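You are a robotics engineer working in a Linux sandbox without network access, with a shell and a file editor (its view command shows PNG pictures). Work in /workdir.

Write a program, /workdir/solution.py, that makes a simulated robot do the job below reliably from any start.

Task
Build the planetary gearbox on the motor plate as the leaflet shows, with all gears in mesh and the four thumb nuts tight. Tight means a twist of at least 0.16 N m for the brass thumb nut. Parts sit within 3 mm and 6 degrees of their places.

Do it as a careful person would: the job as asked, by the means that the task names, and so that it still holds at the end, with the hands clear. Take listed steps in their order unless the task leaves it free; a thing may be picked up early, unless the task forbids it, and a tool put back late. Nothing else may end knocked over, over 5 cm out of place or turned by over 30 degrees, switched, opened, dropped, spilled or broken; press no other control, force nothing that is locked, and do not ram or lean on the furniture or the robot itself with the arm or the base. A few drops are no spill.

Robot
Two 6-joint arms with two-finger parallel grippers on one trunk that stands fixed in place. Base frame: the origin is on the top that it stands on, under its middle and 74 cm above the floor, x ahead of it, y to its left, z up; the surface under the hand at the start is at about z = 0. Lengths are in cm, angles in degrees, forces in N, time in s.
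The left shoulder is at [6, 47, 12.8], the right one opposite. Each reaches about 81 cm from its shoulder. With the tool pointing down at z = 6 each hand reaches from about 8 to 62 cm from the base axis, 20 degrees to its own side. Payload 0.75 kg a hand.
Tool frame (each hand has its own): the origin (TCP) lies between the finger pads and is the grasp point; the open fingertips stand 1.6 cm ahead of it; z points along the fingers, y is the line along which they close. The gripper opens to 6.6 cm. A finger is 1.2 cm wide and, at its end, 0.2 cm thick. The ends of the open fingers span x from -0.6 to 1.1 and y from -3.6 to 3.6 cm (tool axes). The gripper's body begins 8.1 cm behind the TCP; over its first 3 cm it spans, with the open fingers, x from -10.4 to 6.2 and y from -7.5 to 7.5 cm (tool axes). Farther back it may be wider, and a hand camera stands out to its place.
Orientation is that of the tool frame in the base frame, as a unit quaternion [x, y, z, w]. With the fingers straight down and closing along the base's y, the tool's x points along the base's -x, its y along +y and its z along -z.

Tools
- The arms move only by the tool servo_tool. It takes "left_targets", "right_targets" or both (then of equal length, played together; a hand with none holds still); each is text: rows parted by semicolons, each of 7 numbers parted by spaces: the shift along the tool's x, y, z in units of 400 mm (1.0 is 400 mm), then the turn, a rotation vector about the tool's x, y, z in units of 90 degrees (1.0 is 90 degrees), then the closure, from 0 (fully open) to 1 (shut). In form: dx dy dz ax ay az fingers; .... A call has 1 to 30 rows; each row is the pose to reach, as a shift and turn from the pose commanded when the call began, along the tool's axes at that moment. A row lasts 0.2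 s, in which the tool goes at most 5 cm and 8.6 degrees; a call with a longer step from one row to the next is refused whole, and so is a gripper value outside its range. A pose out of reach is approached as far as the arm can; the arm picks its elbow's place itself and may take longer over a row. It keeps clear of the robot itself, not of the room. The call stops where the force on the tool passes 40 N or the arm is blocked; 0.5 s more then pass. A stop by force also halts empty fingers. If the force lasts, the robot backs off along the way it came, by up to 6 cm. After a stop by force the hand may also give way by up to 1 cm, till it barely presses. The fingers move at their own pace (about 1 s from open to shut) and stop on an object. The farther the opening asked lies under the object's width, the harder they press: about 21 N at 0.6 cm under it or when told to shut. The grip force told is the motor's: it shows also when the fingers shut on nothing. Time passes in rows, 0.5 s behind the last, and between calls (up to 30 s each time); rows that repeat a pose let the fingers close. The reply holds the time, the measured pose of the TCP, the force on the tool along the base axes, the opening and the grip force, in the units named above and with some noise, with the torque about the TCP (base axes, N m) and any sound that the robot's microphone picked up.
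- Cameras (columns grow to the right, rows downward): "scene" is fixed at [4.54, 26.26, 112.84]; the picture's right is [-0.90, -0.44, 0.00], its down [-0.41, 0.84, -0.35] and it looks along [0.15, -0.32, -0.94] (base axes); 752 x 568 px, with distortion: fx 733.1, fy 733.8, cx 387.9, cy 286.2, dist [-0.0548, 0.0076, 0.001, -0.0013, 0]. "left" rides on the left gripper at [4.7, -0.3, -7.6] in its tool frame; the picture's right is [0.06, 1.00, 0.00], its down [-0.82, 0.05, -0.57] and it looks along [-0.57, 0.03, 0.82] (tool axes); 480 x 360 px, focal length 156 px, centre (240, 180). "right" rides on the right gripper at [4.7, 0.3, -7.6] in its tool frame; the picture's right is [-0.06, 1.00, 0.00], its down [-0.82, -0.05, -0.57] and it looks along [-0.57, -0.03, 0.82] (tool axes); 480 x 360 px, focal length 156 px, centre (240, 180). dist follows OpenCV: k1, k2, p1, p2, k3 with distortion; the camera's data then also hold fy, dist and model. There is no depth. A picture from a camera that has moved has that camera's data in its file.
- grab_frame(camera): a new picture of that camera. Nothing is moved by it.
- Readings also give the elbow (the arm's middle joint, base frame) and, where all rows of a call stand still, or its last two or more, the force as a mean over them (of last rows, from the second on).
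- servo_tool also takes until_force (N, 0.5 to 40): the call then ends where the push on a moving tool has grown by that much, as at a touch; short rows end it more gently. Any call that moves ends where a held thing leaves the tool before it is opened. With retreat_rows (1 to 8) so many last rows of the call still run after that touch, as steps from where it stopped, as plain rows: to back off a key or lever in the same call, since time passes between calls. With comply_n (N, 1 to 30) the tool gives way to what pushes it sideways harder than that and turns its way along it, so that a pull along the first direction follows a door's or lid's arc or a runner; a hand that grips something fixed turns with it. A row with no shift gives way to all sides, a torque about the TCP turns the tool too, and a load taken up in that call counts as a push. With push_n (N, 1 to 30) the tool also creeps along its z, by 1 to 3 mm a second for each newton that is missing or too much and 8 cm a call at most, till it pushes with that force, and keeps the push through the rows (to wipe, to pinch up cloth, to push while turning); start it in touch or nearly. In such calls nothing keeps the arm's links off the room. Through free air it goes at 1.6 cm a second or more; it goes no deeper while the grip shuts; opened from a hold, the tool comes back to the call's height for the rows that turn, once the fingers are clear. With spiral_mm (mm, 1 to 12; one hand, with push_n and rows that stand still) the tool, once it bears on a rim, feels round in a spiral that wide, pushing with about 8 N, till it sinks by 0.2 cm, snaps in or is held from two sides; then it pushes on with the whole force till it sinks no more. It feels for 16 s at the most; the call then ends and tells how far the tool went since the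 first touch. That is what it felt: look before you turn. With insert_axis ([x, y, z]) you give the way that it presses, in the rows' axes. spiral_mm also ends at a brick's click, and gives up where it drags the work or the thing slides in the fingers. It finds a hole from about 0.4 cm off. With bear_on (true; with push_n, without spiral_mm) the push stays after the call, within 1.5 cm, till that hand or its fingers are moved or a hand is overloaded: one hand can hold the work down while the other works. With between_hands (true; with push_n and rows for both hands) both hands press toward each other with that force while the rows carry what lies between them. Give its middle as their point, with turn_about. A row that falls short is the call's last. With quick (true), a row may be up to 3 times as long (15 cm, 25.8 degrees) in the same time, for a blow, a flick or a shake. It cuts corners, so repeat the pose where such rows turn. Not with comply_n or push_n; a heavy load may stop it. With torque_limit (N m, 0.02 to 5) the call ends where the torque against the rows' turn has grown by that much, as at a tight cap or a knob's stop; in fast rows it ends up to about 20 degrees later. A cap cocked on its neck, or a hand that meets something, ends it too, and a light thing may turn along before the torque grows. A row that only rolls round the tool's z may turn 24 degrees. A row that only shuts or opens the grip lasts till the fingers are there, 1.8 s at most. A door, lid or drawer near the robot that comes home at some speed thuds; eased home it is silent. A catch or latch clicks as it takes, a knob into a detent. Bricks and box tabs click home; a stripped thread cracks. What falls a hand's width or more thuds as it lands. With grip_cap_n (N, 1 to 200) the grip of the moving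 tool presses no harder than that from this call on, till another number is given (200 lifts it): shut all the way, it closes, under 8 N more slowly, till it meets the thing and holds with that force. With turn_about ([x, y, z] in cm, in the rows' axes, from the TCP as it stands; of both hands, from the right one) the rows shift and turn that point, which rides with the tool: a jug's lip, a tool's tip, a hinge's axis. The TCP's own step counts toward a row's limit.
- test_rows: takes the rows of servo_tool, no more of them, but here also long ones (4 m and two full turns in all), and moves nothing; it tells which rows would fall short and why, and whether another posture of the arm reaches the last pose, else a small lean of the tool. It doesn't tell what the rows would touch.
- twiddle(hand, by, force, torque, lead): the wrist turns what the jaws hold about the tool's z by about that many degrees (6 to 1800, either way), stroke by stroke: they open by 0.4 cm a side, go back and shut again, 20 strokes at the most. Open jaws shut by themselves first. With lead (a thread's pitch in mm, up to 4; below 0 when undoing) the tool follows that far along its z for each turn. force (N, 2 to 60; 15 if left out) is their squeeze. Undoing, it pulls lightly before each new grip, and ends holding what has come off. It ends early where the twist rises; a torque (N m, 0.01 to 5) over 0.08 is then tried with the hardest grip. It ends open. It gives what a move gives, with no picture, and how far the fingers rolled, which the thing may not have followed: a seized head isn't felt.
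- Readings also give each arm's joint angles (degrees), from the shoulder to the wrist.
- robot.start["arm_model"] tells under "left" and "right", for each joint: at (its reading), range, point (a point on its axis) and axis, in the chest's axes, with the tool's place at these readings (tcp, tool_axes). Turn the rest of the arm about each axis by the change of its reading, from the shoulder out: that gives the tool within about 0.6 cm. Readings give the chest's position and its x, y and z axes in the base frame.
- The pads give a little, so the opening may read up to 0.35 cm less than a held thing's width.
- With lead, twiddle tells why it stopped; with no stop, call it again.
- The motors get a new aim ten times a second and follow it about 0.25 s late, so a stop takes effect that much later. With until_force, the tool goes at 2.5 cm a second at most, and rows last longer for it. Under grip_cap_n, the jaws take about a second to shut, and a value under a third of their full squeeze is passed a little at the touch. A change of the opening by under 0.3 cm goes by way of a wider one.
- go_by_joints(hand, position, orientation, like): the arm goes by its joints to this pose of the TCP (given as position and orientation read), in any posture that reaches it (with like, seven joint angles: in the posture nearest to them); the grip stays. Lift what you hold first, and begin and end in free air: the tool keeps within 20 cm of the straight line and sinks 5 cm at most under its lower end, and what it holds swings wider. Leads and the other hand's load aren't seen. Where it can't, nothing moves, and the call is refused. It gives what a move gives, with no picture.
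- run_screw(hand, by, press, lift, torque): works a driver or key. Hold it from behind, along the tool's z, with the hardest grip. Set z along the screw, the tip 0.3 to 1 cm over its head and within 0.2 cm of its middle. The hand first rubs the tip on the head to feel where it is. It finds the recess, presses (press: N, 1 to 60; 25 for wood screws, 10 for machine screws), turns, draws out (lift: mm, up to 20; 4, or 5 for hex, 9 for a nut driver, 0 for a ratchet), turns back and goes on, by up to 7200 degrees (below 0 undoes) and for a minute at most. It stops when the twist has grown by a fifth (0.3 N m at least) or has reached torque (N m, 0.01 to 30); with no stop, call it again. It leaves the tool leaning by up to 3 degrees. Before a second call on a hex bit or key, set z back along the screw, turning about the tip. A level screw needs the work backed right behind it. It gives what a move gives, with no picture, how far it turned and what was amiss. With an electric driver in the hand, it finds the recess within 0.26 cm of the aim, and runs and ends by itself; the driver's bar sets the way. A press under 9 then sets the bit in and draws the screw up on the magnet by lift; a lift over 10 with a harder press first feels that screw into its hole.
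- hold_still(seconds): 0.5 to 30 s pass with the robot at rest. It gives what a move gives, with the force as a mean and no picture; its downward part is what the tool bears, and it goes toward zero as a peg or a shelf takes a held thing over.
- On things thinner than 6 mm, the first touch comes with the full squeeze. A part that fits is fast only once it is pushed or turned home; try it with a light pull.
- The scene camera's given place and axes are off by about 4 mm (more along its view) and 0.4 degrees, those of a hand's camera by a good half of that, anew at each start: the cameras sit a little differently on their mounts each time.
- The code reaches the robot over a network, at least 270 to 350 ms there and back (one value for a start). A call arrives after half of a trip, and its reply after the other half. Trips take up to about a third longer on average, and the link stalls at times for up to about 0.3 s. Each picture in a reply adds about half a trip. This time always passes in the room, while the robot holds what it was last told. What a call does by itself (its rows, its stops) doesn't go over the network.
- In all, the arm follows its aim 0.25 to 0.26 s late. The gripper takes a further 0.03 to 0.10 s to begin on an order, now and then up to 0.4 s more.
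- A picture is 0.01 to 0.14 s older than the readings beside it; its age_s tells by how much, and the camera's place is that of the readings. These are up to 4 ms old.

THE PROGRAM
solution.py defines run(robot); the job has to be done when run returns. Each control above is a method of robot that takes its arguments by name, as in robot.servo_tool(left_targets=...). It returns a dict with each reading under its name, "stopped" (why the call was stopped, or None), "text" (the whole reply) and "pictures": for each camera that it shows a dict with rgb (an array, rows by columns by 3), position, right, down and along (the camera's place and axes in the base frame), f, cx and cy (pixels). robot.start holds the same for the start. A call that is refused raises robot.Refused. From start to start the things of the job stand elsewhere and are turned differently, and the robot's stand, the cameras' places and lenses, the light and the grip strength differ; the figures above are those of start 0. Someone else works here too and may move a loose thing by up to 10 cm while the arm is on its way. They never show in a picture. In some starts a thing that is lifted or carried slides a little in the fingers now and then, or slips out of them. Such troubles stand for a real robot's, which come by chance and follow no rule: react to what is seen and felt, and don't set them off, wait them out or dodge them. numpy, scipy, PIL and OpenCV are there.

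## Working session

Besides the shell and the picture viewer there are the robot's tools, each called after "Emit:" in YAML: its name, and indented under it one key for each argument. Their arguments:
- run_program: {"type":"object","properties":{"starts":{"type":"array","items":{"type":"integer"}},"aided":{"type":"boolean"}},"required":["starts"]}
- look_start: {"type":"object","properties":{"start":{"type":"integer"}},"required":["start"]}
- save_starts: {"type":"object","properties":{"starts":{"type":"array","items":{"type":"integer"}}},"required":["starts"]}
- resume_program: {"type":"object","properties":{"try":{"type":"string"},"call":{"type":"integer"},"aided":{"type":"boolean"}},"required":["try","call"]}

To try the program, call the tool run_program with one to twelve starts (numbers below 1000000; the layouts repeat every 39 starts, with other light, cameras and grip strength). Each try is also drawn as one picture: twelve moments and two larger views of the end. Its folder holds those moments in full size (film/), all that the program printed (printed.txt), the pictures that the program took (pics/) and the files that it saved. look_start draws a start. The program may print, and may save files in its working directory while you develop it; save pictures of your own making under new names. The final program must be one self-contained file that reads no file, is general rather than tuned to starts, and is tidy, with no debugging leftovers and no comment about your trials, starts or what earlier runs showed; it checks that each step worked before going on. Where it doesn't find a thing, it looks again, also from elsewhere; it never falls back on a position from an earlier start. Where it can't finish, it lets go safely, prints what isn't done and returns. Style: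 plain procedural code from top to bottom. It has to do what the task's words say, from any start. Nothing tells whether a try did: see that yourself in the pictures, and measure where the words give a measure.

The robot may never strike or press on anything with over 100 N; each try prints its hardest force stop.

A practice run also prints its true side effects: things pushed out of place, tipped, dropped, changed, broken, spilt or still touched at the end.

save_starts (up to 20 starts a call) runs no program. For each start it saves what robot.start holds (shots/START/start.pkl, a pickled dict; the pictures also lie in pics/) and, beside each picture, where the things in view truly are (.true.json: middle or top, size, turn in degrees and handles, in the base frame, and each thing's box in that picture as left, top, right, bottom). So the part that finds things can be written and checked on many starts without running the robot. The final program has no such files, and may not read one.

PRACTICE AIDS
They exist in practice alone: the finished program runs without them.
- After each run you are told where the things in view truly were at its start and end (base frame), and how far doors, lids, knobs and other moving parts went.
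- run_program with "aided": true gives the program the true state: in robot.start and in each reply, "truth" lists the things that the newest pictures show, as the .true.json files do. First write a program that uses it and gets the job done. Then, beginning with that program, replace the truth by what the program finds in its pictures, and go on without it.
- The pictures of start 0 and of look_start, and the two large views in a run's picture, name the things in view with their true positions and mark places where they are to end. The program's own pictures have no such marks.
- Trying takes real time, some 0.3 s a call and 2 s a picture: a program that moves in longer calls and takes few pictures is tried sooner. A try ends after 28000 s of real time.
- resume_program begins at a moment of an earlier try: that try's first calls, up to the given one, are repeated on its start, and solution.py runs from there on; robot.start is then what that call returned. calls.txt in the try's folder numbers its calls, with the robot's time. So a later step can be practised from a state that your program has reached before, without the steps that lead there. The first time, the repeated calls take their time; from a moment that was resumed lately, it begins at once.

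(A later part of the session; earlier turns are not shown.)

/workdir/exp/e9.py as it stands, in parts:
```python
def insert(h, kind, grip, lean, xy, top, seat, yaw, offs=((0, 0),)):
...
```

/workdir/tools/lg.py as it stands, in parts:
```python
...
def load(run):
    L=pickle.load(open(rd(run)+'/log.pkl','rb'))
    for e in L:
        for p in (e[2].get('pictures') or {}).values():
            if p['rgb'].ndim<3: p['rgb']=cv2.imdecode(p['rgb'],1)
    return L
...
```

```bash
cd /workdir; cat src/e_survey.py src/f_plan.py
```

```text
# ---------------------------------------------------------------- finding things by their colours

def ground(view, pixels, z):
    """Where the rays through these pixels come down to the height z; nan for rays that stay high."""
    camera = view['camera']
    rays = (pixels - view['centre']) / view['f'] @ camera[:3, :2].T + camera[:3, 2]
    return camera[:3, 3] + rays * (z - camera[2, 3]) / np.where(rays[..., 2:] < -0.15, rays[..., 2:], np.nan)


def learn_wood(views):
    """The colour of the table's wood as each camera renders it, as ratios to its blue."""
    for name in {view['name'] for view in views}:
        grid = np.stack(np.meshgrid(np.arange(5, 42), np.arange(-60, 60), [0]), -1).reshape(1, -1, 3)
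        colours = np.concatenate([sample(view['image'], project(view, view['camera'], grid))[0]
                                  for view in views if view['name'] == name])
        colours = colours[(colours[:, 2] > 50) & (colours[:, 0] < 215) & (colours[:, 0] > 1.22 * colours[:, 2])]
        JOB['wood'][name] = np.median(colours / colours[:, 2:], 0) if len(colours) > 30 else np.array([1.5, 1.28, 1])


def colour_masks(view):
    """Sorts the pixels by how they differ from wood of the same blue and from the wood round them."""
    image = view['image'] + 3
    blue = image[..., 2]
    like = blue[..., None] * JOB['wood'][view['name']]
    like = np.where(like < 205, like, 205 + 50 * np.tanh((like - 205) / 50))
    warmth = (image[..., 0] - like[..., 0]) / (np.maximum(like[..., 0] - blue, 0) + 6)
    yellow = np.log(image[..., 1] / like[..., 1])
    red = np.log(image[..., 0] / like[..., 0]) - yellow
    light = np.log(image.mean(-1))
    wood = (warmth > -0.42) & (yellow < 0.25) & (abs(red) < 0.14) & (blue < 246) & (light > 3.5)
    weight = cv2.blur(np.float32(wood), (41, 41)) + 1e-3
    light -= (cv2.blur(np.float32(np.where(wood, light, 0)), (41, 41)) + 1e-3 * 5) / weight
    white = ((warmth < -0.55) | (blue >= 246)) & (red > -0.4) & (red < 0.05)
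    table = (warmth > -0.42) & (abs(yellow) < 0.3) & (abs(red) < 0.3) & (blue < 250) & (light > -1.1)
    return {'wood': wood & (light > -0.9), 'flat': table | (red < -0.45), 'grey': white & (light < -0.2),
            'sun': (red > 0.2) & (yellow > 0.05), 'bearing': (red > 0.08) & (yellow < -0.03),
            'nut': (yellow > 0.28) & (red < 0.2), 'spacer': (light < -0.85) & (yellow < 0.15) & (abs(red) < 0.45),
            'planet': white & (light > -0.9), 'brace': white & (light > -0.5), 'ring': red < -0.45}


def masks_of(view):
    """The colour masks of a view as pictures that are nan where it is blanked."""
    if 'masks' not in view:
        view['masks'] = {name: mask + 0 * view['image'][..., 0] for name, mask in colour_masks(view).items()}
    return view['masks']


def from_above(view, name, xs, ys, z):
    """A colour mask redrawn on a level grid."""
    points = np.dstack([*np.meshgrid(xs, ys, indexing='ij'), np.full((len(xs), len(ys)), z)])
    return sample(masks_of(view)[name], project(view, view['camera'], points))


def spot_plate(view, near, reach):
    """Where round this place the picture best shows a grey square of the plate's size with wood round it."""
    xs, ys = (np.arange(-half - 10, half + 10, 0.25) + middle for middle, half in zip(near, reach))
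    grey, wood = (np.nan_to_num(from_above(view, name, xs, ys, PLATE_TOP)) for name in ('grey', 'wood'))
    inner, outer = (60, 60), (72, 72)
    border = (cv2.blur(wood, outer) * 72 ** 2 - cv2.blur(wood, inner) * 60 ** 2) / (72 ** 2 - 60 ** 2)
    score = (cv2.blur(grey - wood, inner) + 0.5 * border)[40:-40, 40:-40]
    row, column = np.unravel_index(score.argmax(), score.shape)
    return np.array([xs[row + 40], ys[column + 40], 0]), score.max()


def silhouette(view, kind, place, margin=0.0):
    points = np.concatenate([polar(radius + margin, np.arange(24) * np.pi / 12, z) for radius, z in PARTS[kind]['profile']])
    return cv2.convexHull(np.float32(project(view, view['camera'], points + [*place[:2], 0])))[:, 0]


def centroid(outline):
    moments = cv2.moments(outline)
    return np.array([moments['m10'], moments['m01']]) / max(moments['m00'], 1e-6)


def find_parts(view):
    """The patches that have a part's colour, size and shape, and wood round them."""
    found, masks = [], masks_of(view)
    for kind, part in PARTS.items():
        mask = np.uint8(masks[kind] > 0)
        count, labels, boxes, middles = cv2.connectedComponentsWithStats(cv2.dilate(mask, np.ones((2, 2))))
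        for label in np.flatnonzero(boxes[1:, 4] > 20) + 1:
            place = ground(view, middles[label], part['height'] / 2)
            distance = np.linalg.norm(place - view['camera'][:3, 3])
            if not (distance < 0.42 * view['f'] and -12 < place[0] < 80 and abs(place[1]) < 90):
                continue
            pixels = np.argwhere((labels == label) & (mask > 0))[:, None, ::-1]
            hull = cv2.convexHull(np.float32(pixels + [[0.4, 0], [-0.4, 0], [0, 0.4], [0, -0.4]]).reshape(-1, 2))[:, 0]
            for _ in range(2):
                place += ground(view, centroid(hull), 1) - ground(view, centroid(silhouette(view, kind, place)), 1)
            if not np.isfinite(place).all():
                continue
            outline = silhouette(view, kind, place)
            shared, area = cv2.intersectConvexConvex(hull, outline)[0], cv2.contourArea(hull)
            match = shared / (area + cv2.contourArea(outline) - shared)
            round_it = np.nan_to_num(sample(masks['wood'], silhouette(view, kind, place, 0.3 + 2.5 * distance / view['f']))).mean()
            filled = len(pixels) / area
            if match * round_it ** 3 > 0.35 and part['filled'][0] < filled < part['filled'][1]:
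                weight = (view['camera'][2, 3] / distance ** 2) ** 2
                arms = (((ground(view, pixels, place[2]) - place) @ [1, 1j, 0]) ** 4).mean()
                found.append({'kind': kind, 'place': place * [1, 1, 0], 'evidence': (match * round_it ** 3) ** 2, 'weight': weight,
                              'arms': weight * arms, 'pixel': project(view, view['camera'], place), 'tries': 0, 'doubts': 0})
    return found


def radius_of(kind):
    return max(radius for radius, z in PARTS[kind]['profile'])


def note_parts(view):
    """Adds what a picture shows to the list of loose parts."""
    for new in find_parts(view):
        for old in JOB['parts']:
            if old['kind'] == new['kind'] and np.linalg.norm(old['place'] - new['place']) < radius_of(new['kind']) + 1.1:
                for name in ('weight', 'evidence', 'arms'):
                    old[name] += new[name]
                old['place'] = old['place'] + (new['place'] - old['place']) * new['weight'] / old['weight']
                break
        else:
            if np.abs(new['place'][:2] - JOB['plate'][:2]).max() > PLATE_HALF:
                JOB['parts'].append(new)


def calibrate_on_parts(hand, views):
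    """Fits the errors of an arm that is too far from the plate to the parts that the other cameras have placed."""
    marks = [(view, [new for new in find_parts(view) if any(old['kind'] == new['kind'] for old in JOB['parts'])]) for view in views]
    found = [new for view, some in marks for new in some]

    def places(errors):
        cameras = [dict(view, camera=true_tool(hand, view['q'], errors) @ camera_mount(hand, errors)) for view, some in marks]
        return np.array([ground(camera, new['pixel'], PARTS[new['kind']]['height'] / 2)[:2]
                         for camera, (view, some) in zip(cameras, marks) for new in some])

    errors = ARM[hand]['errors']
    for scale in (5, 4, 3, 2, 1.5, 1, 1, 0.7) if found else ():
        goals = np.array([min((old['place'][:2] for old in JOB['parts'] if old['kind'] == new['kind']),
                              key=lambda one: np.linalg.norm(one - place)) for new, place in zip(found, places(errors))])
        weights = scale / (scale ** 2 + ((places(errors) - goals) ** 2).sum(1, keepdims=True))
        errors = solve(lambda x: np.r_[x / ERROR_SPREAD, np.nan_to_num(weights * (places(x) - goals)).ravel()], errors, 1)[0]
    ARM[hand]['errors'] = errors


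# ---------------------------------------------------------------- the map of what stands on the table

MAP_X, MAP_Y = np.arange(-20, 90, 0.5), np.arange(-100, 100, 0.5)


def map_table(views):
    """The room left at each height. Where no bare table is seen, something rises away from the robot like a leaflet."""
    flat = np.array([from_above(view, 'flat', MAP_X, MAP_Y, 0) for view in views])
    x, y = np.meshgrid(MAP_X, MAP_Y, indexing='ij')
    near = np.array([np.hypot(x - view['camera'][0, 3], y - view['camera'][1, 3]) < 1.3 * view['camera'][2, 3] for view in views])
    free = (((flat > 0.5) & near).sum(0) > 0.45 * (np.isfinite(flat) & near).sum(0)) | (x < 0)
    free |= np.maximum(abs(x - JOB['plate'][0]), abs(y - JOB['plate'][1])) < PLATE_HALF + 2.5
    for part in JOB['parts']:
        free |= np.hypot(x - part['place'][0], y - part['place'][1]) < radius_of(part['kind']) + 1.2
    stands = [(np.hypot(x - arm['shoulder'][0], y - arm['shoulder'][1]), 11.0, 6.5, 14) for arm in ARM.values()]
    stands.append((np.hypot(x, y), 6.5, 5.0, 100))
    for distance, foot, column, top in stands:
        free |= distance < foot + 1.5
    taken = cv2.morphologyEx(np.uint8(~free), cv2.MORPH_OPEN, np.ones((2, 2)))
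    heights = np.zeros(free.shape, np.float32)
    for row in range(1, len(MAP_X)):
        heights[row] = taken[row] * np.clip(heights[row - 1] + 0.5 * 1.7, 2.5, 22)
    for distance, foot, column, top in stands:
        heights = np.maximum(heights, np.where(distance < column, top, np.where(distance < foot, 3, 0)))
    layers = [np.uint8(heights > level) for level in range(24)]
    JOB['room'] = np.array([cv2.distanceTransform(1 - layer, cv2.DIST_L2, 3) - cv2.distanceTransform(layer, cv2.DIST_L2, 3)
                            for layer in layers]) / 2


# ---------------------------------------------------------------- poses and ways that touch nothing

JOINT_LIMITS = np.array([[-168, -100, 6, -168, -100, -166], [168, 66, 170, 168, 121, 166]]) * DEG
HOVER, OPEN_BY, RELAY_COST = 4.5, 1.4, 2.5


def grid(xs, ys, zs):
    return np.stack(np.meshgrid(xs, ys, zs), -1).reshape(-1, 3)


BODY = np.concatenate([grid(np.linspace(-2.3, 2.3, 4), np.linspace(-8.5, 8.5, 18), [-6.8]),
                       grid(np.linspace(2, 7, 6), np.linspace(-2.5, 2.5, 5), [-7.4, -11]),
                       grid(np.linspace(-10.5, -4, 6), np.linspace(-3.5, 3.5, 7), [-8.6]),
                       grid([-12.5], np.linspace(-3.5, 3.5, 7), [-10, -15])])


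def gripper_points(opening):
    points = [BODY]
    for up in np.arange(0, 8, 0.6):
        xs = np.linspace(max(-0.15 - 0.39 * up, -2.8), 0.86 + 0.2 * up + (up > 5), 2 + int(up))
        ys = opening / 2 + np.array([0.1 * up, min(0.22 + 0.43 * up, 2.6)])
        points.append(grid(xs, np.r_[ys, -ys], [TIP - up]))
    return np.concatenate(points)


def seat_of(kind, index):
    """The middle of a fitted part's foot, in the plate's frame."""
    return polar(ORBIT * (PARTS[kind]['count'] == 4), (index + 0.5) * np.pi / 2, PARTS[kind]['seat'])


def known_posts(apart_from=None, within=0.5):
    """The parts and pins as upright tubes: x, y, inner radius, outer radius, top."""
    things = [(part['kind'], part['place']) for part in JOB['parts'] if part['evidence'] > 0.3]
    things += [(kind, apply(plate_frame(), seat_of(kind, index))) for kind, index in JOB['built']]
    posts = [(*place[:2], 6.3 if kind == 'ring' else -9, radius, place[2] + z)
             for kind, place in things for radius, z in PARTS[kind]['profile'][1:]]
    posts = np.array(posts + [(*apply(plate_frame(), seat_of('nut', index))[:2], -9, 0.4, PLATE_TOP + PIN_TOP) for index in range(4)])
    return posts if apart_from is None else posts[np.hypot(*(posts[:, :2] - apart_from[:2]).T) > within]


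def gaps(points, posts):
    """For each set of points, the gap to the plate, its board, the unknown things and each post."""
    x, y, z = np.moveaxis(np.float32(points), -1, 0)
    across, along = abs(x - JOB['plate'][0]), abs(y - JOB['plate'][1])
    cells = [np.clip(index, 0, size - 1).astype(int)
             for index, size in zip((z - 0.5, 2 * (x - MAP_X[0]) + 0.5, 2 * (y - MAP_Y[0]) + 0.5), JOB['room'].shape)]
    out = [np.maximum(np.maximum(across, along) - PLATE_HALF, z - PLATE_TOP),
           np.maximum(np.maximum(across - BOARD_HALF[0], along - BOARD_HALF[1]), z - 1.3), JOB['room'][tuple(cells)] - 0.8]
    for post_x, post_y, inner, outer, top in np.float32(posts):
        distance = np.sqrt((x - post_x) ** 2 + (y - post_y) ** 2)
        out.append(np.maximum(np.maximum(distance - outer, inner - distance), z - top))
    return np.stack([gap.min(-1) for gap in out], -1)


def placed(tools, points):
    tools = np.array(tools)
    return points @ tools[:, :3, :3].transpose(0, 2, 1) + tools[:, None, :3, 3]


def travel(hand, goal):
    """Takes the lowest and shortest way to a pose that keeps the hand and its load clear of everything."""
    arm = ARM[hand]
    know_command(hand)
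    ways = [route(hand, tool_now(hand), goal, height, farthest) for height in (8, 12, 17, 22, 28) for farthest in (80, 46, 34)]
    if JOB['room'] is None:
        return follow(hand, [joints_for(hand, tool) for tool in ways[6]])
    points, posts = gripper_points(arm['width'])[::2], known_posts()
    if arm['held']:
        radii = np.linspace(0, radius_of(arm['held']['kind']) + 0.3, 6)[:, None]
        points = np.r_[points, apply(arm['held']['grip'], polar(radii, np.arange(20) * np.pi / 10).reshape(-1, 3))]

    def cost(way):
        tight = np.maximum(2 - gaps(placed(way, points), posts).min(0), 0)
        return (tight ** 2).sum() + 0.02 * len(way) + 0.01 * np.mean([tool[2, 3] for tool in way])

    return follow(hand, [joints_for(hand, tool) for tool in min(ways, key=cost)])


def grasp(kind, style):
    """The tool's pose in the frame of a part; the style is its lean and, on the ring, the side of the middle."""
    (lean, side), (tip, along, _) = style, PARTS[kind]['grip']
    rotation = facing(45 * DEG * (kind == 'brace'), lean * DEG)
    return pose(rotation, np.array([0, side * RING_WALL, tip + 0.5 * abs(np.sin(lean * DEG))]) - rotation @ [along, 0, TIP])


def styles_of(kind):
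    return [(lean, side) for lean in (0, 10, -10, 20, -20, 30, -30, 40) for side in ((-1, 1) if kind == 'ring' else (0,))]


def grasp_options(kind, place, turn, headroom, hands=HANDS):
    """For each hand and style, the cost and the turn of the best grasp of a part that stands at this place."""
    on_plate = place[2] > 3
    turns = turn + np.arange(0, 360, 90 if kind == 'brace' else 15) * DEG
    points = gripper_points(PARTS[kind]['grip'][2] + (0.8 if on_plate else OPEN_BY))
    posts = known_posts(place, 0.5 if on_plate else min(radius_of(kind) + 0.5, 3))
    posts, options = posts[np.hypot(*(posts[:, :2] - place[:2]).T) < 23], {}
    for style in styles_of(kind):
        tools = [standing(np.r_[place, one]) @ grasp(kind, style) for one in turns]
        spots = placed(tools, points)
        room = np.c_[gaps(spots, posts)[:, int(on_plate):], spots[:, :len(BODY), 2].min(1) - 1]
        crowding = (4 * np.maximum(0.9 - room, 0) ** 2 + 5 * (room < 0.1)).sum(1) + (style[0] / (16 if on_plate else 35)) ** 2
        for hand in hands:
            for tool, one, cost in zip(tools, turns, crowding):
                longest = max(span(hand, tool), span(hand, shifted(tool, UP * headroom)))
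                q = joints_for(hand, tool) if longest < LONGEST_SPAN else JOINT_LIMITS[0]
                cost += 0.3 * max(longest - 58.5, 0) + 0.15 * q[5] ** 2
                if ((q > JOINT_LIMITS[0]) & (q < JOINT_LIMITS[1])).all() and cost < options.get((hand, style), [np.inf])[0]:
                    options[hand, style] = cost, one
    return options


def pick_options(part):
    options = grasp_options(part['kind'], part['place'], np.angle(part['arms']) / 4, 2.5)
    return {key: (cost + 1.5 * part['tries'] + 3 * part['doubts'] + 2 * (part['evidence'] < 1.5), turn) for key, (cost, turn) in options.items()}


def seat_options(kind, index):
    options = grasp_options(kind, apply(plate_frame(), seat_of(kind, index)), JOB['plate'][2] + 45 * DEG,
                            PIN_TOP + 0.5 - PARTS[kind]['seat'], JOB['placers'])
    return {key: value for key, value in options.items() if kind != 'nut' or key[1][0] == 0}


def best_pair(first, second):
    """The cost, and the hand and style, of the best grip that serves at both ends of a move."""
    return min(((first[key][0] + second[key][0], key) for key in first if key in second), default=(np.inf, None))


def free_spots(kind, hands, near):
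    """The ten best bare places on the table for these hands."""
    spots = grid(np.arange(9, 52, 3.0), np.arange(-45, 46, 3.0), [0])
    room = gaps(spots[:, None], known_posts()).min(1) - radius_of(kind)
    room -= 9 * (np.abs(spots[:, :2] - JOB['plate'][:2]).max(1) < PLATE_HALF + radius_of(kind) + 4)
    costs = 0.03 * np.linalg.norm(spots - near, axis=1) + np.maximum(4.5 - room, 0) ** 2
    for hand in hands:
        costs += (0.1 * (np.hypot(*(spots[:, :2] - ARM[hand]['shoulder'][:2]).T) - 37)) ** 2
    return [spots[k] for k in np.argsort(costs)[:10] if room[k] > 1]


def candidates(kind):
    """The listed parts of a kind, the surest first."""
    return sorted((part for part in JOB['parts'] if part['kind'] == kind and part['evidence'] > 0.12),
                  key=lambda part: (part['doubts'], -part['evidence']))


def choose_move(kind):
    """The easiest next move for a part of this kind: onto the plate, or to a spot from which it gets there."""
    free = [index for index in range(PARTS[kind]['count']) if (kind, index) not in JOB['built']]
    parts = candidates(kind)[:len(free)]
    seats, moves = {index: seat_options(kind, index) for index in free}, []
    easiest = min(seats.values(), key=lambda options: min(options.values(), default=(np.inf,)))
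    picks = [(part, pick_options(part)) for part in parts]
    for part, options in picks:
        for index in free:
            cost, key = best_pair(options, seats[index])
            if key:
                moves.append(dict(cost=cost, part=part, key=key, turn=options[key][1], index=index, end_turn=seats[index][key][1]))
    for part, options in picks if easiest else ():
        least = min(options.values(), default=(np.inf,))[0] + min(easiest.values())[0] + RELAY_COST
        if least < min((move['cost'] for move in moves), default=np.inf):
            for spot in free_spots(kind, [min(one, key=one.get)[0] for one in (options, easiest)], part['place']):
                there = grasp_options(kind, spot, 0, 2.5)
                cost, key = best_pair(options, there)
                cost += best_pair(there, easiest)[0] + RELAY_COST + 3 * part.get('relays', 0)
                if cost < np.inf:
                    moves.append(dict(cost=cost, part=part, key=key, turn=options[key][1], spot=spot, end_turn=there[key][1]))
    return min(moves, key=lambda move: move['cost'], default=None)
```

```bash
cd /workdir; for s in 0 2 4; do echo "=== $s"; awk '/MOVE nut/{f=1} f' runs/020_start$s/trace.txt | grep -E "MOVE|twiddle|seated|worked|above|LOST|NOT" | cut -c1-210; done
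```

```text
=== 0
 344 MOVE nut [13.18 24.49] left (0, 0) 1 0.4 TRUE [21.1, -5.3] yaw -71.0 tilt 0 z 0.0
 355    above [ 0.11 -0.06  6.14] [ 0.49  1.3  -0.02] TRUE [21.1, -5.3] yaw -71.0 tilt 0 z 0.0
 356    worked [0.04 0.01 5.49] [-1.2, 3.6, 5.8]
 357 !! twiddle the arm has no room for the strokes {'fingers rolled': 163.0, 'strokes': 5}
 357    twiddled [-0.12  0.36  3.03] 1.96 
 358 !! twiddle the arm has no room for the strokes {'fingers rolled': 54.0, 'strokes': 3}
 358    twiddled [-0.35  0.39  4.34] 2.23 
 361    seated [0.01 0.03 0.67] 0.83 TRUE [21.1, -5.3] yaw -71.0 tilt 0 z 0.0
 361 MOVE nut [21.41 -5.38] right (0, 0) 3 0.6 TRUE [21.1, -5.3] yaw -71.0 tilt 0 z 0.0
 374 MOVE nut [41.78 30.41] left (0, 0) [18.  3.  0.] 2.6 TRUE [21.1, -5.3] yaw -71.0 tilt 0 z 0.0
 389 MOVE nut [17.96  3.13] right (0, 0) 3 0.1 TRUE [21.1, -5.3] yaw -71.0 tilt 0 z 0.0
 403    above [-0.17 -0.09  6.  ] [ 0.6   0.86 -0.08] TRUE [21.1, -5.3] yaw -71.0 tilt 0 z 0.0
 404    worked [-0.06 -0.08  5.67] [-2.7, -3.1, 11.8]
 405 !! twiddle None {'fingers rolled': 870.0, 'strokes': 6}
 405    twiddled [-0.13  0.05  5.25] 5.76 
 406 !! twiddle None {'fingers rolled': 480.0, 'strokes': 8}
 406    twiddled [-0.08 -0.3   4.16] 3.71 
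 407 !! twiddle the grip shut on nothing {'fingers rolled': 258.0, 'strokes': 5}
 407    twiddled [-0.56 -0.54  3.19] 2.96 
 408 !! twiddle the jaws are shut, and hold nothing {'fingers rolled': 0.0, 'strokes': 0}
 408    twiddled [-0.54 -0.56  3.19] 2.91 
 411    seated [-0.02  0.1   0.17] 0.8 TRUE [21.1, -5.3] yaw -71.0 tilt 0 z 0.0
 411 MOVE nut [50.56  4.82] left (20, 0) [18.  3.  0.] 3.3 TRUE [21.1, -5.3] yaw -71.0 tilt 0 z 0.0
 426 MOVE nut [18.04  2.83] right (0, 0) 2 0.1 TRUE [21.1, -5.3] yaw -71.0 tilt 0 z 0.0
 440    above [-0.09 -0.12  6.08] [-0.17 -0.33 -0.2 ] TRUE [21.1, -5.3] yaw -71.0 tilt 0 z 0.0
 441    worked [-0.   -0.15  5.57] [-2.9, -5.1, 8.6]
 442 !! twiddle the force on the tool changed by as much as was asked; the commanded pose is now the measured one {'fingers rolled': 592.0, 'strokes': 5}
 442    twiddled [-0.05  0.38  6.77] 6.6 
 443 !! twiddle the jaws are shut, and hold nothing {'fingers rolled': 0.0, 'strokes': 0}
 443    twiddled [-0.11  0.38  6.84] 0.0 
 446    seated [0.01 0.01 0.54] 0.88 TRUE [21.1, -5.3] yaw -71.0 tilt 0 z 0.0
 479 MOVE nut [21.41 -5.38] right (0, 0) 0 5.2 TRUE [21.1, -5.3] yaw -71.0 tilt 0 z 0.0
 521 MOVE nut [21.79 -5.64] right (0, 0) 0 9.9 TRUE [21.1, -5.3] yaw -71.0 tilt 0 z 0.0
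 534    above [-0.05  0.11  6.23] [-0.08  0.08 -0.03] TRUE [35.9, -2.4] yaw 174.0 tilt 1 z 12.3
 535    worked [0.16 0.05 5.31] [4.3, 5.0, 11.1]
 536 !! twiddle the force on the tool changed by as much as was asked; the commanded pose is now the measured one {'fingers rolled': 340.0, 'strokes': 3}
 536    twiddled [0.13 0.14 7.4 ] 6.6 
 537 !! twiddle the jaws are shut, and hold nothing {'fingers rolled': 0.0, 'strokes': 0}
 537    twiddled [0.17 0.19 6.83] 0.0 
 540    seated [-0.03  0.01  0.58] 0.71 TRUE [36.2, -2.3] yaw -171.0 tilt 0 z 11.3
=== 2
 332 MOVE nut [ 7.99 17.39] left (0, 0) 1 0.1 TRUE [59.1, 27.5] yaw -176.0 tilt 0 z 0.0
 343    above [-0.04  0.06  6.33] [ 0.44  0.23 -0.15] TRUE [59.1, 27.5] yaw -176.0 tilt 0 z 0.0
 344    worked [ 0.03 -0.01  5.61] [-2.1, 3.5, 4.7]
 345 !! twiddle None {'fingers rolled': 390.0, 'strokes': 7}
 345    twiddled [ 0.11 -0.09  6.17] 5.75 
 346 !! twiddle None {'fingers rolled': 540.0, 'strokes': 4}
 346    twiddled [-0.04 -0.    4.97] 6.55 
 347 !! twiddle None {'fingers rolled': 205.0, 'strokes': 4}
 347    twiddled [-0.07 -0.09  4.11] 6.6 
 348 !! twiddle the grip shut on nothing {'fingers rolled': 106.0, 'strokes': 2}
 348    twiddled [ 1.02 -1.23  4.36] 1.4 
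 349 !! twiddle the grip shut on nothing {'fingers rolled': 1.0, 'strokes': 1}
 349    twiddled [ 2.23 -0.36  4.16] 0.0 
 352    seated [ 0.01 -0.01  0.31] 0.95 TRUE [59.1, 27.5] yaw -176.0 tilt 0 z 0.0
 352 MOVE nut [26.56 34.83] left (0, 0) 0 0.1 TRUE [59.1, 27.5] yaw -176.0 tilt 0 z 0.0
 365    above [-0.08 -0.01  6.06] [-0.71  0.91  0.08] TRUE [59.1, 27.5] yaw -176.0 tilt 0 z 0.0
 366    worked [-0.04  0.01  5.69] [-1.6, 3.6, 8.4]
 367 !! twiddle the force on the tool changed by as much as was asked; the commanded pose is now the measured one {'fingers rolled': 212.0, 'strokes': 5}
 367    twiddled [0.1  0.05 6.25] 6.58 
 368 !! twiddle None {'fingers rolled': 123.0, 'strokes': 5}
 368    twiddled [-0.1  -0.05  3.4 ] 6.6 
 369 !! twiddle the arm has no room for the strokes {'fingers rolled': 43.0, 'strokes': 4}
 369    twiddled [ 0.73 -0.96  4.45] 1.92 
 372    seated [-0.02 -0.05  0.67] 0.82 TRUE [59.1, 27.5] yaw -176.0 tilt 0 z 0.0
 372 MOVE nut [41.89 28.83] left (0, 0) 2 0.5 TRUE [59.1, 27.5] yaw -176.0 tilt 0 z 0.0
 385    above [-0.03 -0.05  6.3 ] [-0.61  0.25 -0.11] TRUE [59.1, 27.5] yaw -176.0 tilt 0 z 0.0
 386    worked [-0.01  0.04  5.57] [-4.3, 5.2, 4.5]
 387 !! twiddle the force on the tool changed by as much as was asked; the commanded pose is now the measured one {'fingers rolled': 299.0, 'strokes': 6}
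 387    twiddled [-0.63  0.01  4.45] 6.6 
 388 !! twiddle the arm has no room for the strokes {'fingers rolled': 65.0, 'strokes': 4}
 388    twiddled [-0.1   0.16  4.57] 2.22 
 391    seated [0.02 0.03 0.65] 0.77 TRUE [59.1, 27.5] yaw -176.0 tilt 0 z 0.0
 391 MOVE nut [59.7  27.37] left (-10, 0) [15.  3.  0.] 3.1 TRUE [59.1, 27.5] yaw -176.0 tilt 0 z 0.0
 411 MOVE nut [15.03  3.04] right (0, 0) 3 0.1 TRUE [14.7, 2.8] yaw 31.0 tilt 0 z 0.0
 425    above [ 0.1  -0.    6.32] [-0.08 -0.25 -0.09] TRUE [36.3, -2.6] yaw 15.0 tilt 1 z 12.0
 426    worked [-0.03 -0.03  5.7 ] [-4.1, -4.5, 9.3]
 427 !! twiddle the grip shut on nothing {'fingers rolled': 107.0, 'strokes': 2}
 427    twiddled [-0.66 -0.67  3.09] 2.62 
 428 !! twiddle the jaws are shut, and hold nothing {'fingers rolled': 0.0, 'strokes': 0}
 428    twiddled [-0.62 -0.7   3.11] 2.53 
 431    seated [0.01 0.07 0.76] 0.8 TRUE [36.2, -2.6] yaw -101.0 tilt 0 z 11.4
=== 4
 372 MOVE nut [41.47 32.79] left (0, 0) 3 0.1 TRUE [35.4, 38.6] yaw 67.0 tilt 0 z 0.0
 383    above [0.11 0.07 6.18] [ 0.1  -0.13  0.13] TRUE [35.4, 38.6] yaw 67.0 tilt 0 z 0.0
 384    worked [-0.03  0.04  5.7 ] [-3.6, 6.1, 5.7]
 385 !! twiddle None {'fingers rolled': 570.0, 'strokes': 7}
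 385    twiddled [0.09 0.02 5.4 ] 5.8 
 386 !! twiddle None {'fingers rolled': 540.0, 'strokes': 6}
 386    twiddled [ 0.21 -0.08  5.56] 5.77 
 387 !! twiddle None {'fingers rolled': 431.0, 'strokes': 8}
 387    twiddled [0.06 0.04 4.91] 3.75 
 388 !! twiddle the twist at the wrist rose to the torque asked for {'fingers rolled': 567.0, 'strokes': 6}
 388    twiddled [-0.18  0.    3.28] 5.77 
 389 !! twiddle the grip shut on nothing {'fingers rolled': 42.0, 'strokes': 2}
 389    twiddled [-2.8  -2.75  5.17] 0.0 
 392    seated [0.03 0.01 0.34] 1.0 TRUE [35.4, 38.6] yaw 67.0 tilt 0 z 0.0
 392 MOVE nut [36.4  38.03] left (0, 0) 1 0.1 TRUE [35.4, 38.6] yaw 67.0 tilt 0 z 0.0
 405    above [-0.06  0.13  6.25] [-0.09  0.6  -0.02] TRUE [25.8, 7.8] yaw 23.0 tilt 1 z 12.1
 406    worked [0.03 0.01 5.57] [-0.8, 1.8, 4.3]
 407 !! twiddle None {'fingers rolled': 1050.0, 'strokes': 7}
 407    twiddled [0.27 0.05 4.74] 3.75 
 408 !! twiddle None {'fingers rolled': 363.0, 'strokes': 8}
 408    twiddled [ 0.15 -0.19  4.38] 5.74 
 409 !! twiddle the twist at the wrist rose to the torque asked for {'fingers rolled': 677.0, 'strokes': 6}
 409    twiddled [0.01 0.06 4.34] 6.57 
 410 !! twiddle the twist at the wrist rose to the torque asked for {'fingers rolled': 173.0, 'strokes': 3}
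 410    twiddled [0.07 0.66 3.81] 6.51 
 413    seated [0.03 0.04 0.11] 0.64 TRUE [25.8, 7.7] yaw 29.0 tilt 0 z 10.7
 413 MOVE nut [ 7.31 30.87] left (0, 0) 0 2.1 TRUE [25.8, 7.7] yaw 29.0 tilt 0 z 10.7
 425    above [-0.04 -0.11  6.13] [-0.12  0.6  -0.25] TRUE [25.8, 7.7] yaw 29.0 tilt 0 z 10.7
 426    worked [-0.02  0.01  5.67] [-2.5, 3.6, 5.5]
 427 !! twiddle None {'fingers rolled': 511.0, 'strokes': 8}
 427    twiddled [-0.02 -0.02  5.34] 3.81 
 428 !! twiddle None {'fingers rolled': 900.0, 'strokes': 6}
 428    twiddled [ 0.1  -0.01  4.65] 3.88 
 429 !! twiddle the twist at the wrist rose to the torque asked for {'fingers rolled': 786.0, 'strokes': 7}
 429    twiddled [0.52 0.8  3.96] 3.75 
 430 !! twiddle the twist at the wrist rose to the torque asked for {'fingers rolled': 61.0, 'strokes': 2}
 430    twiddled [1.65 0.65 3.2 ] 5.42 
 433    seated [ 0.07 -0.    0.  ] 0.91 TRUE [25.8, 7.7] yaw 29.0 tilt 0 z 10.7
 433 MOVE nut [58.46 28.02] left (-10, 0) [39. 27.  0.] 3.2 TRUE [25.8, 7.7] yaw 29.0 tilt 0 z 10.7
 448 MOVE nut [38.99 27.05] left (0, 0) 2 0.1 TRUE [25.8, 7.7] yaw 29.0 tilt 0 z 10.7
 459    above [ 0.03 -0.02  6.27] [ 0.12  0.76 -0.21] TRUE [25.8, 7.7] yaw 29.0 tilt 0 z 10.7
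 460    worked [-0.    0.04  5.58] [-1.8, 4.2, 4.9]
 461 !! twiddle None {'fingers rolled': 498.0, 'strokes': 9}
 461    twiddled [ 0.04 -0.    5.9 ] 3.78 
 462 !! twiddle None {'fingers rolled': 779.0, 'strokes': 7}
 462    twiddled [0.   0.02 5.28] 3.72 
 463 !! twiddle None {'fingers rolled': 710.0, 'strokes': 5}
 463    twiddled [0.05 0.01 5.27] 5.77 
 464 !! twiddle the grip shut on nothing {'fingers rolled': 307.0, 'strokes': 3}
 464    twiddled [ 1.69 -0.05  5.46] 0.0 
 465 !! twiddle the jaws are shut, and hold nothing {'fingers rolled': 0.0, 'strokes': 0}
 465    twiddled [ 1.69 -0.04  5.44] 0.0 
 468    seated [0.01 0.02 0.01] 0.88 TRUE [25.8, 7.7] yaw 29.0 tilt 0 z 10.7
```

```bash
cd /workdir; cat tools/lg.py; python - <<'E'
import pickle
L=pickle.load(open('runs/020_start0/log.pkl','rb'))
for i in (356,357,358,404,405,406,407,441,442):
    n,k,r=L[i][:3]
    h='left' if i<400 else 'right'
    print(i,n,r['clock'],r[h+'_position'],r[h+'_joint angles'],r[h+'_wrist_torque'],r[h+'_wrist_force'],r[h+'_grip_width'],r[h+'_grasp_force'])
print(L[357][2]['text'][:900])
print(L[0][2]['arm_model']['left']['range'])
E
```

```text
import pickle,glob,os,numpy as np,cv2
def rd(run):
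    g=sorted(glob.glob('/workdir/runs/%s'%run)) or sorted(glob.glob('/workdir/runs/%s*'%run))
    return g[0] if g else run
def load(run):
    L=pickle.load(open(rd(run)+'/log.pkl','rb'))
    for e in L:
        for p in (e[2].get('pictures') or {}).values():
            if p['rgb'].ndim<3: p['rgb']=cv2.imdecode(p['rgb'],1)
    return L
def pics(L): return [(i,c,p) for i,e in enumerate(L) for c,p in (e[2].get('pictures') or {}).items()]
356 servo_tool 632.9 [30.92, -2.02, 13.9] [62.2, 48.1, 0.0, 31.5, 2.5, 102.8, 5.3] [-0.01, -0.02, 0.01] [-1.2, 3.6, 5.8] 2.4 21.0
357 twiddle 665.8 [30.79, -1.77, 11.45] [62.2, 48.3, 0.0, 36.0, 2.3, 100.0, -175.3] [-0.12, -0.05, 0.02] [-2.6, 6.4, -0.2] 1.96 13.8
358 twiddle 696.5 [30.58, -1.74, 12.76] [62.4, 49.0, 0.0, 32.1, 2.4, 103.4, -153.0] [0.14, -0.07, -0.01] [3.1, -5.4, 6.6] 2.23 12.3
404 servo_tool 795.9 [35.97, -8.1, 13.76] [51.5, 28.0, 0.0, 67.3, 2.1, 85.1, 4.1] [-0.11, 0.11, 0.05] [-2.7, -3.1, 11.8] 2.35 20.8
405 twiddle 857.8 [36.09, -7.75, 13.34] [51.7, 30.0, 0.0, 64.9, 2.1, 86.9, 152.1] [0.01, -0.05, 0.03] [-2.2, -1.5, -1.6] 5.76 0.1
406 twiddle 923.0 [36.14, -8.07, 12.25] [51.6, 30.2, 0.0, 66.5, 1.7, 85.6, 149.2] [0.07, -0.03, -0.05] [-1.2, -2.4, -0.6] 3.71 0.0
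407 twiddle 985.8 [35.7, -8.28, 11.29] [51.7, 30.5, 0.0, 68.0, 2.1, 85.0, 149.0] [0.08, -0.06, 0.12] [-4.9, -5.5, 0.4] 2.96 12.5
441 servo_tool 1052.5 [30.64, -8.25, 13.51] [57.0, 21.1, 0.0, 78.9, 1.3, 80.0, -5.4] [-0.06, 0.0, -0.03] [-2.9, -5.1, 8.6] 2.35 21.1
442 twiddle 1133.8 [30.57, -7.52, 14.72] [57.5, 22.4, 0.0, 74.5, 1.6, 83.8, 69.7] [0.07, -0.02, 0.01] [-2.6, -3.6, -0.1] 6.6 0.1
clock: 665.8
left_position: [30.79, -1.77, 11.45]
left_orientation: [0.875, -0.483, -0.043, -0.004]
left_wrist_force: [-2.6, 6.4, -0.2]
left_wrist_torque: [-0.12, -0.05, 0.02]
left_grip_width: 1.96
left_grasp_force: 13.8
left_joint angles: [62.2, 48.3, 0.0, 36.0, 2.3, 100.0, -175.3]
left_elbow: [18.3, 23.7, 28.32]
right_position: [27.14, -48.71, 23.87]
right_orientation: [0.019, 1.0, 0.013, -0.008]
right_wrist_force: [-0.9, -0.2, 0.8]
right_wrist_torque: [0.0, 0.03, 0.01]
right_grip_width: 6.6
right_grasp_force: 0.0
right_joint angles: [-6.0, -27.2, 0.0, 114.1, 1.5, 94.1, -3.8]
right_elbow: [-2.41, -46.09, 42.2]
chest position: [-0.01, 0.01, 12.8]
chest axes: [[1.0, 0.0, 0.0], [0.0, 1.0, 0.0], [0.0, 0.0, 1.0]]
fingers rolled: 163.0
strokes: 5
stopped: the arm has no room for the strokes
[[-175.0, 175.0], [-104.0, 70.0], [0.0, 0.0], [2.0, 178.0], [-175.0, 175.0], [-105.0, 126.0], [-175.0, 175.0]]
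```

```bash
cd /workdir; for s in 1 3 10 7; do echo "=== $s"; grep -v "^ *File\|^    " runs/020_start$s/trace.txt | tail -22 | grep -E "MOVE|held|above|worked|down|!!|plate" | cut -c1-190 | tail -11; done
```

```text
=== 1
 297 MOVE spacer [ 50.85 -27.26] right (10, 0) 1 0.5 TRUE [50.7, -27.1] yaw -114.0 tilt 0 z 0.0
 304    held [ 0.56  1.06 -0.   -0.    0.   -0.05] 0.82 1.19
 306    plate [-0.06  0.06  0.04 -0.07  0.   -0.08] 3 1.0 60
 306    held [ 0.26  0.38  0.    0.01 -0.01 -0.05] 0.65 1.19
 308    plate [-0.07  0.08  0.05 -0.06 -0.   -0.05] 3 0.97 59
 308    held [ 0.32  0.76  0.   -0.07  0.03  0.04] 0.68 1.19
 308    above [-0.04 -0.08  6.12] [0.3  1.03 0.03] TRUE [30.7, 2.5] yaw -89.0 tilt 1 z 12.1
 309    worked [0.01 0.02 4.92] [0.3, 1.1, 0.9]
 311    plate [-0.13  0.09 -0.03 -0.04 -0.01 -0.02] 1 0.84 44
 311    held [ 0.52 -0.06  0.    0.04 -0.01  0.19] 0.35 1.16
 311    down [0.1  0.1  1.69] [3.5, 8.2, 3.2] TRUE [30.8, 2.6] yaw -94.0 tilt 3 z 7.7
=== 3
 282 MOVE spacer [ 21.6  -10.95] right (10, 0) 3 0.5 TRUE [21.2, -11.0] yaw -40.0 tilt 0 z 0.0
 289    held [-0.09 -0.17  0.    0.02 -0.04  0.03] 0.74 1.18
 291    plate [ 0.02 -0.07  0.03  0.06 -0.03 -0.01] 3 0.87 76
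 291    held [-0.09  0.47 -0.    0.01  0.   -0.04] 0.69 1.18
 293    plate [ 0.02 -0.02  0.02  0.04 -0.    0.01] 3 0.86 72
 293    held [-0.27  1.49 -0.   -0.07  0.02  0.02] 0.54 1.18
 293    above [-0.01 -0.16  6.3 ] [-0.45  1.78  0.07] TRUE [31.1, 2.1] yaw -44.0 tilt 0 z 12.3
 294    worked [ 0.02 -0.06  5.07] [1.3, 1.4, 1.4]
 296    plate [ 0.    0.1  -0.06  0.04  0.01  0.01] 2 0.91 47
 296    held [-0.17 -0.2  -0.    0.11  0.01  0.19] 0.54 1.15
 296    down [0.07 0.19 1.98] [2.1, 4.3, 1.6] TRUE [31.2, 2.3] yaw -50.0 tilt 3 z 7.6
=== 10
 310 MOVE brace [36.42  7.5 ] right (-10, 0) 0 2.5 TRUE [35.6, 7.5] yaw 75.0 tilt 0 z 0.0
 318    held [ 0.51  0.73 -0.15  0.09  0.08 -0.02] 0.82 3.71
 321    plate [ 0.06 -0.07  0.03 -0.03 -0.01  0.01] 3 0.92 60
 321    held [-1.4   0.69  0.15 -0.06 -0.05  0.27] 0.59 3.39
 323    plate [ 0.06 -0.06  0.05 -0.02  0.01  0.  ] 3 0.98 53
 323    held [-1.09  0.23  0.09 -0.02 -0.   -0.01] 0.65 3.39
 323    above [-0.06  0.01  6.39] [-0.72 -0.05 -0.1 ] TRUE [33.5, -10.0] yaw -45.0 tilt 8 z 10.9
 324    worked [-0.03  0.08  5.25] [-1.5, -2.7, 0.4]
 326    plate [ 0.04 -0.06  0.01  0.   -0.01  0.  ] 3 0.93 46
 326    held [-1.11  0.92  0.2  -0.03 -0.02 -0.03] 0.51 3.39
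 326    down [-0.05  0.02  4.61] [0.9, 1.7, 4.8] TRUE [33.5, -10.0] yaw -45.0 tilt 7 z 9.3
=== 7
 287 MOVE ring [13.41 28.68] left (0, -1) 0 2.1 TRUE [12.5, 28.4] yaw -136.0 tilt 0 z 0.0
 294    held [ 0.56 -0.45  0.   -0.01  0.02  0.03] 0.83 0.84
 296    plate [-0.01  0.03  0.    0.05 -0.07  0.02] 3 0.97 92
 296    held [-0.42 -0.33 -0.   -0.01  0.02 -0.  ] 0.56 0.84
 299    plate [-0.08 -0.28  0.08  0.14 -0.06 -0.03] 3 0.92 75
 299    held [ 0.15  0.44 -0.   -0.02 -0.01 -0.04] 0.51 0.84
 299    above [ 0.   -0.02  1.87] [-0.02  0.35 -0.46] TRUE [33.4, 15.0] yaw -136.0 tilt 1 z 7.6
 300    worked [ 0.03 -0.09  0.91] [-0.9, 0.3, 1.8]
 302    plate [ 0.02  0.02 -0.02  0.04  0.01  0.02] 2 0.93 54
 302    held [-0.37  1.46 -0.   -0.05 -0.   -0.01] 0.29 0.88
 302    down [-0.04 -0.31  0.37] [0.3, -2.2, 2.9] TRUE [33.5, 14.9] yaw -135.0 tilt 6 z 6.0
```

```bash
cd /workdir; echo == 7; awk '$1>=228 && $1<=262' runs/020_start7/trace.txt | cut -c1-170; echo == 9;  grep -E "MOVE|SURVEY|look round|LOST|seated|locate.* 0\.[0-5][0-9]? [0-9]+ [0-9]+ by" runs/020_start9/trace.txt | awk '/MOVE planet/{exit} {print}' | cut -c1-150
```

```text
== 7
 230    plate [ 0.04 -0.24 -0.02  0.08  0.   -0.03] 4 0.99 95
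 230    held [ 0.42  0.9   0.   -0.03 -0.01 -0.02] 0.51 2.88
 230    above [0.06 0.05 1.79] [ 0.44  0.89 -0.21] TRUE [30.8, 12.3] yaw -80.0 tilt 0 z 7.4
 231    worked [0.12 0.   1.38] [-2.5, 3.7, 8.3]
 233    plate [ 0.   -0.22 -0.01  0.05 -0.03 -0.05] 4 0.98 93
 233    held [ 0.72  0.39  0.   -0.04 -0.01  0.04] 0.63 2.88
 233    above [-0.07  0.12  2.16] [ 0.78  0.29 -0.02] TRUE [30.7, 12.3] yaw -80.0 tilt 1 z 7.7
 234    worked [0.04 0.   1.45] [-2.6, 3.4, 8.1]
 236    plate [ 0.05 -0.26 -0.04  0.08  0.   -0.03] 4 0.99 93
 236    held [ 0.25  0.4   0.   -0.02  0.01  0.01] 0.56 2.88
 236    above [-0.03  0.05  1.91] [ 0.16  0.76 -0.27] TRUE [30.7, 12.2] yaw -80.0 tilt 1 z 7.4
 237    worked [ 0.08 -0.09  1.45] [-0.9, 1.6, 9.4]
 239    plate [ 0.05 -0.24 -0.02  0.06  0.02 -0.07] 4 0.99 93
 239    held [ 0.03  0.48 -0.    0.02  0.01 -0.03] 0.59 2.88
 239    above [-0.08  0.14  1.78] [ 0.01  0.56 -0.02] TRUE [30.7, 12.3] yaw -80.0 tilt 1 z 7.3
 240    worked [-0.01  0.14  0.64] [-0.2, 0.5, -0.3]
 242    plate [ 0.04 -0.26 -0.03  0.06  0.03 -0.05] 3 0.87 95
 242    held [ 0.4   0.75 -0.    0.01 -0.01 -0.03] 0.5 2.88
 242    down [0.1  0.05 0.38] [1.8, -1.8, 3.6] TRUE [30.9, 12.3] yaw -80.0 tilt 0 z 5.9
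 245    plate [ 0.01 -0.06  0.09 -0.01 -0.01 -0.05] 4 0.83 122
 245    seated [ 0.05 -0.06  0.07] 0.25 TRUE [30.9, 12.3] yaw -86.0 tilt 0 z 11.3
 245    sun turn -10.72 10.4 TRUE [33.5, 15.1] yaw -71.0 tilt 0 z 6.0
 245 t 427.1
 245 MOVE planet [ 53.92 -15.48] right (0, 0) [15. -9.  0.] 3.0 TRUE [53.5, -15.2] yaw -29.0 tilt 0 z 0.0
 246 !! servo_tool None {'heard': 'thud'}
 248    locate [ 53.64 -15.53   0.03] 376.6 0.94 80 80 by [-0.28 -0.05  0.03]
 250    locate [ 53.59 -15.55   0.15] 376.6 0.94 80 80 by [-0.05 -0.02  0.12]
 250    miss [ 0.04  0.06 -0.17]
 253    held [-0.38 -0.11  0.   -0.   -0.   -0.02] 0.77 2.88
 253    teeth -8.32 6.2
 258 t 455.1
 258 MOVE planet [14.97 -9.04] left (0, 0) 0 0.3 TRUE [15.0, -9.0] yaw 38.0 tilt 0 z 0.0
== 9
  60 MOVE sun [47.74 -8.43] right (10, 0) 0 1.8 TRUE [47.4, -8.3] yaw -10.0 tilt 0 z 0.0
  62    locate [46.78 -7.3   0.09] 47.2 0.14 56 56 by [-0.96  1.13  0.09]
  64    look round 0 0
  64 MOVE sun [47.03 -2.78] right (10, 0) 0 3.8 TRUE [46.6, -2.9] yaw -12.0 tilt 0 z 0.0
  82    seated [-0.01  0.04 -0.11] 0.96 TRUE [33.5, 0.0] yaw 21.0 tilt 0 z 6.0
  82 MOVE bearing [ 37.17 -38.65] right (0, 0) 2 0.2 TRUE [36.6, -38.7] yaw -54.0 tilt 0 z 0.0
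  99    seated [-0.02 -0.01  0.22] 0.88 TRUE [30.9, -2.6] yaw -22.0 tilt 0 z 6.0
  99 MOVE bearing [ 27.08 -17.08] right (0, 0) 3 0.4 TRUE [26.8, -17.0] yaw 98.0 tilt 0 z 0.0
 116    seated [-0.07  0.02  0.13] 0.92 TRUE [36.1, -2.7] yaw 35.0 tilt 0 z 6.0
 116 MOVE bearing [22.85 -7.8 ] left (0, 0) 1 0.4 TRUE [22.6, -7.7] yaw 107.0 tilt 0 z 0.0
 122    locate [22.83 -7.74 -0.09] 211.6 0.45 64 64 by [0.02 0.1  0.06]
 123 MOVE bearing [47.8   1.66] left (10, 0) 1 1.3 TRUE [47.2, 1.7] yaw 178.0 tilt 0 z 0.0
 141    seated [-0.04  0.03  0.09] 0.88 TRUE [30.8, 2.7] yaw -179.0 tilt 0 z 6.0
 141 MOVE bearing [22.81 -7.84] left (0, 0) 0 2.2 TRUE [22.6, -7.7] yaw 107.0 tilt 0 z 0.0
 146    locate [22.83 -7.68 -0.04] 200.6 0.14 64 64 by [0.02 0.14 0.09]
 147 MOVE bearing [22.81 -7.82] left (0, 0) 0 3.7 TRUE [22.6, -7.7] yaw 107.0 tilt 0 z 0.0
 151    locate [22.9  -7.78 -0.02] 207.0 0.34 64 64 by [0.09 0.04 0.12]
 152 MOVE bearing [22.81 -7.82] left (0, 0) 0 5.2 TRUE [22.6, -7.7] yaw 107.0 tilt 0 z 0.0
 156    locate [22.86 -7.76 -0.03] 208.4 0.41 64 64 by [0.07 0.07 0.1 ]
 157 MOVE bearing [22.79 -7.83] left (0, 0) 0 6.7 TRUE [22.6, -7.7] yaw 107.0 tilt 0 z 0.0
 161    locate [22.88 -7.77 -0.03] 211.2 0.47 64 64 by [0.05 0.06 0.12]
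 162 MOVE bearing [22.82 -7.82] left (0, 0) 0 8.2 TRUE [22.6, -7.7] yaw 107.0 tilt 0 z 0.0
 166    locate [22.96 -7.74  0.11] 208.5 0.3 64 64 by [0.13 0.06 0.25]
 167 MOVE bearing [22.83 -7.8 ] left (0, 0) 0 9.7 TRUE [22.6, -7.7] yaw 107.0 tilt 0 z 0.0
 171    locate [22.85 -7.78 -0.08] 198.5 0.27 64 64 by [0.02 0.02 0.04]
 172 MOVE bearing [22.83 -7.8 ] left (0, 0) 0 11.2 TRUE [22.6, -7.7] yaw 107.0 tilt 0 z 0.0
 176    locate [22.88 -7.8  -0.05] 202.9 0.3 64 64 by [0.08 0.04 0.1 ]
 177 MOVE bearing [22.8  -7.84] left (0, 0) 0 12.7 TRUE [22.6, -7.7] yaw 107.0 tilt 0 z 0.0
 181    locate [22.88 -7.76  0.  ] 202.1 0.39 64 64 by [0.09 0.06 0.15]
 182 MOVE bearing [22.79 -7.82] left (0, 0) 0 14.2 TRUE [22.6, -7.7] yaw 107.0 tilt 0 z 0.0
 186    locate [22.79 -7.79 -0.15] 209.6 0.33 64 64 by [0.01 0.04 0.03]
 187 MOVE bearing [22.79 -7.83] left (0, 0) 0 15.7 TRUE [22.6, -7.7] yaw 107.0 tilt 0 z 0.0
 191    locate [22.86 -7.78 -0.07] 209.9 0.47 64 64 by [0.04 0.04 0.05]
 192 MOVE bearing [22.82 -7.82] left (0, 0) 0 17.2 TRUE [22.6, -7.7] yaw 107.0 tilt 0 z 0.0
 196    locate [22.82 -7.76 -0.05] 212.6 0.48 64 64 by [0.03 0.04 0.15]
 197 MOVE bearing [22.8 -7.8] left (0, 0) 0 18.7 TRUE [22.6, -7.7] yaw 107.0 tilt 0 z 0.0
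 201    locate [22.82 -7.76 -0.08] 201.7 0.34 64 64 by [0.02 0.07 0.06]
 202 MOVE bearing [22.8  -7.83] left (0, 0) 0 20.2 TRUE [22.6, -7.7] yaw 107.0 tilt 0 z 0.0
 206    locate [22.81 -7.78 -0.13] 202.4 0.31 64 64 by [0.   0.04 0.05]
 207 MOVE bearing [22.8  -7.82] left (0, 0) 0 21.7 TRUE [22.6, -7.7] yaw 107.0 tilt 0 z 0.0
 211    locate [22.89 -7.78  0.  ] 210.6 0.42 64 64 by [0.06 0.05 0.17]
 212 MOVE bearing [22.83 -7.83] left (0, 0) 0 23.2 TRUE [22.6, -7.7] yaw 107.0 tilt 0 z 0.0
 216    locate [22.82 -7.79 -0.12] 206.4 0.11 64 64 by [0.   0.02 0.04]
 217 MOVE bearing [22.81 -7.8 ] left (0, 0) 0 24.7 TRUE [22.6, -7.7] yaw 107.0 tilt 0 z 0.0
 221    locate [22.87 -7.76 -0.  ] 199.0 0.42 64 64 by [0.04 0.05 0.06]
 222 MOVE bearing [22.84 -7.81] left (0, 0) 0 26.2 TRUE [22.6, -7.7] yaw 107.0 tilt 0 z 0.0
 226    locate [22.85 -7.75 -0.05] 210.3 0.5 64 64 by [0.01 0.05 0.04]
 227 MOVE bearing [22.84 -7.8 ] left (0, 0) 0 27.7 TRUE [22.6, -7.7] yaw 107.0 tilt 0 z 0.0
 231    locate [22.85 -7.77  0.03] 199.0 0.39 64 64 by [0.04 0.02 0.12]
 232 MOVE bearing [22.81 -7.79] left (0, 0) 0 29.2 TRUE [22.6, -7.7] yaw 107.0 tilt 0 z 0.0
 236    locate [22.82 -7.78 -0.05] 198.9 0.48 64 64 by [0.02 0.03 0.08]
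```

```bash
cd /workdir; cat tools/mont.py; python - <<'E'
import sys; sys.path.insert(0,'tools')
import lg,cv2,numpy as np
L=lg.load('020_start7')
for i in range(240,248):
    n,k,r=L[i][:3]; print(i,n,r['clock'],r['left_position'],r['left_grip_width'],r['left_grasp_force'],r['left_wrist_force'], (k.get('left_targets') or '')[-9:])
a=[L[i][2]['pictures']['left']['rgb'] for i in (242,245)]
L=lg.load('020_start9')
b=[L[i][2]['pictures']['left']['rgb'] for i in (144,146) if L[i][2].get('pictures')]
print([ (i,L[i][0]) for i in range(141,148)])
im=np.vstack([np.hstack(a),np.hstack((b*2)[:2])])
cv2.imwrite('view/a.png',cv2.resize(im[...,::-1],None,fx=1.5,fy=1.5,interpolation=cv2.INTER_CUBIC))
E
```

```text
import sys,cv2,numpy as np
def mont(files,out,cols,scale=1.0,labels=None):
    ims=[cv2.imread(f) if isinstance(f,str) else f for f in files]
    ims=[cv2.resize(i,None,fx=scale,fy=scale,interpolation=cv2.INTER_CUBIC if scale>1 else cv2.INTER_AREA) for i in ims]
    h=max(i.shape[0] for i in ims);w=max(i.shape[1] for i in ims)
    rows=(len(ims)+cols-1)//cols
    M=np.zeros((rows*h,cols*w,3),np.uint8)
    for k,i in enumerate(ims):
        i=i.copy()
        if labels: cv2.putText(i,str(labels[k]),(4,14),0,0.5,(0,255,255),1)
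        M[k//cols*h:k//cols*h+i.shape[0],k%cols*w:k%cols*w+i.shape[1]]=i
    cv2.imwrite(out,M)
if __name__=='__main__':
    out,cols,scale=sys.argv[1],int(sys.argv[2]),float(sys.argv[3])
    mont(sys.argv[4:],out,cols,scale,[f[-30:] for f in sys.argv[4:]])
240 servo_tool 417.2 [30.63, 12.59, 9.19] 2.88 27.7 [-0.2, 0.5, -0.3]  1.000000
241 servo_tool 418.4 [30.72, 12.59, 8.93] 2.88 27.9 [1.8, -1.8, 3.6]  1.000000Traceback (most recent call last):
  File "<stdin>", line 5, in <module>
KeyError: 'clock'
```

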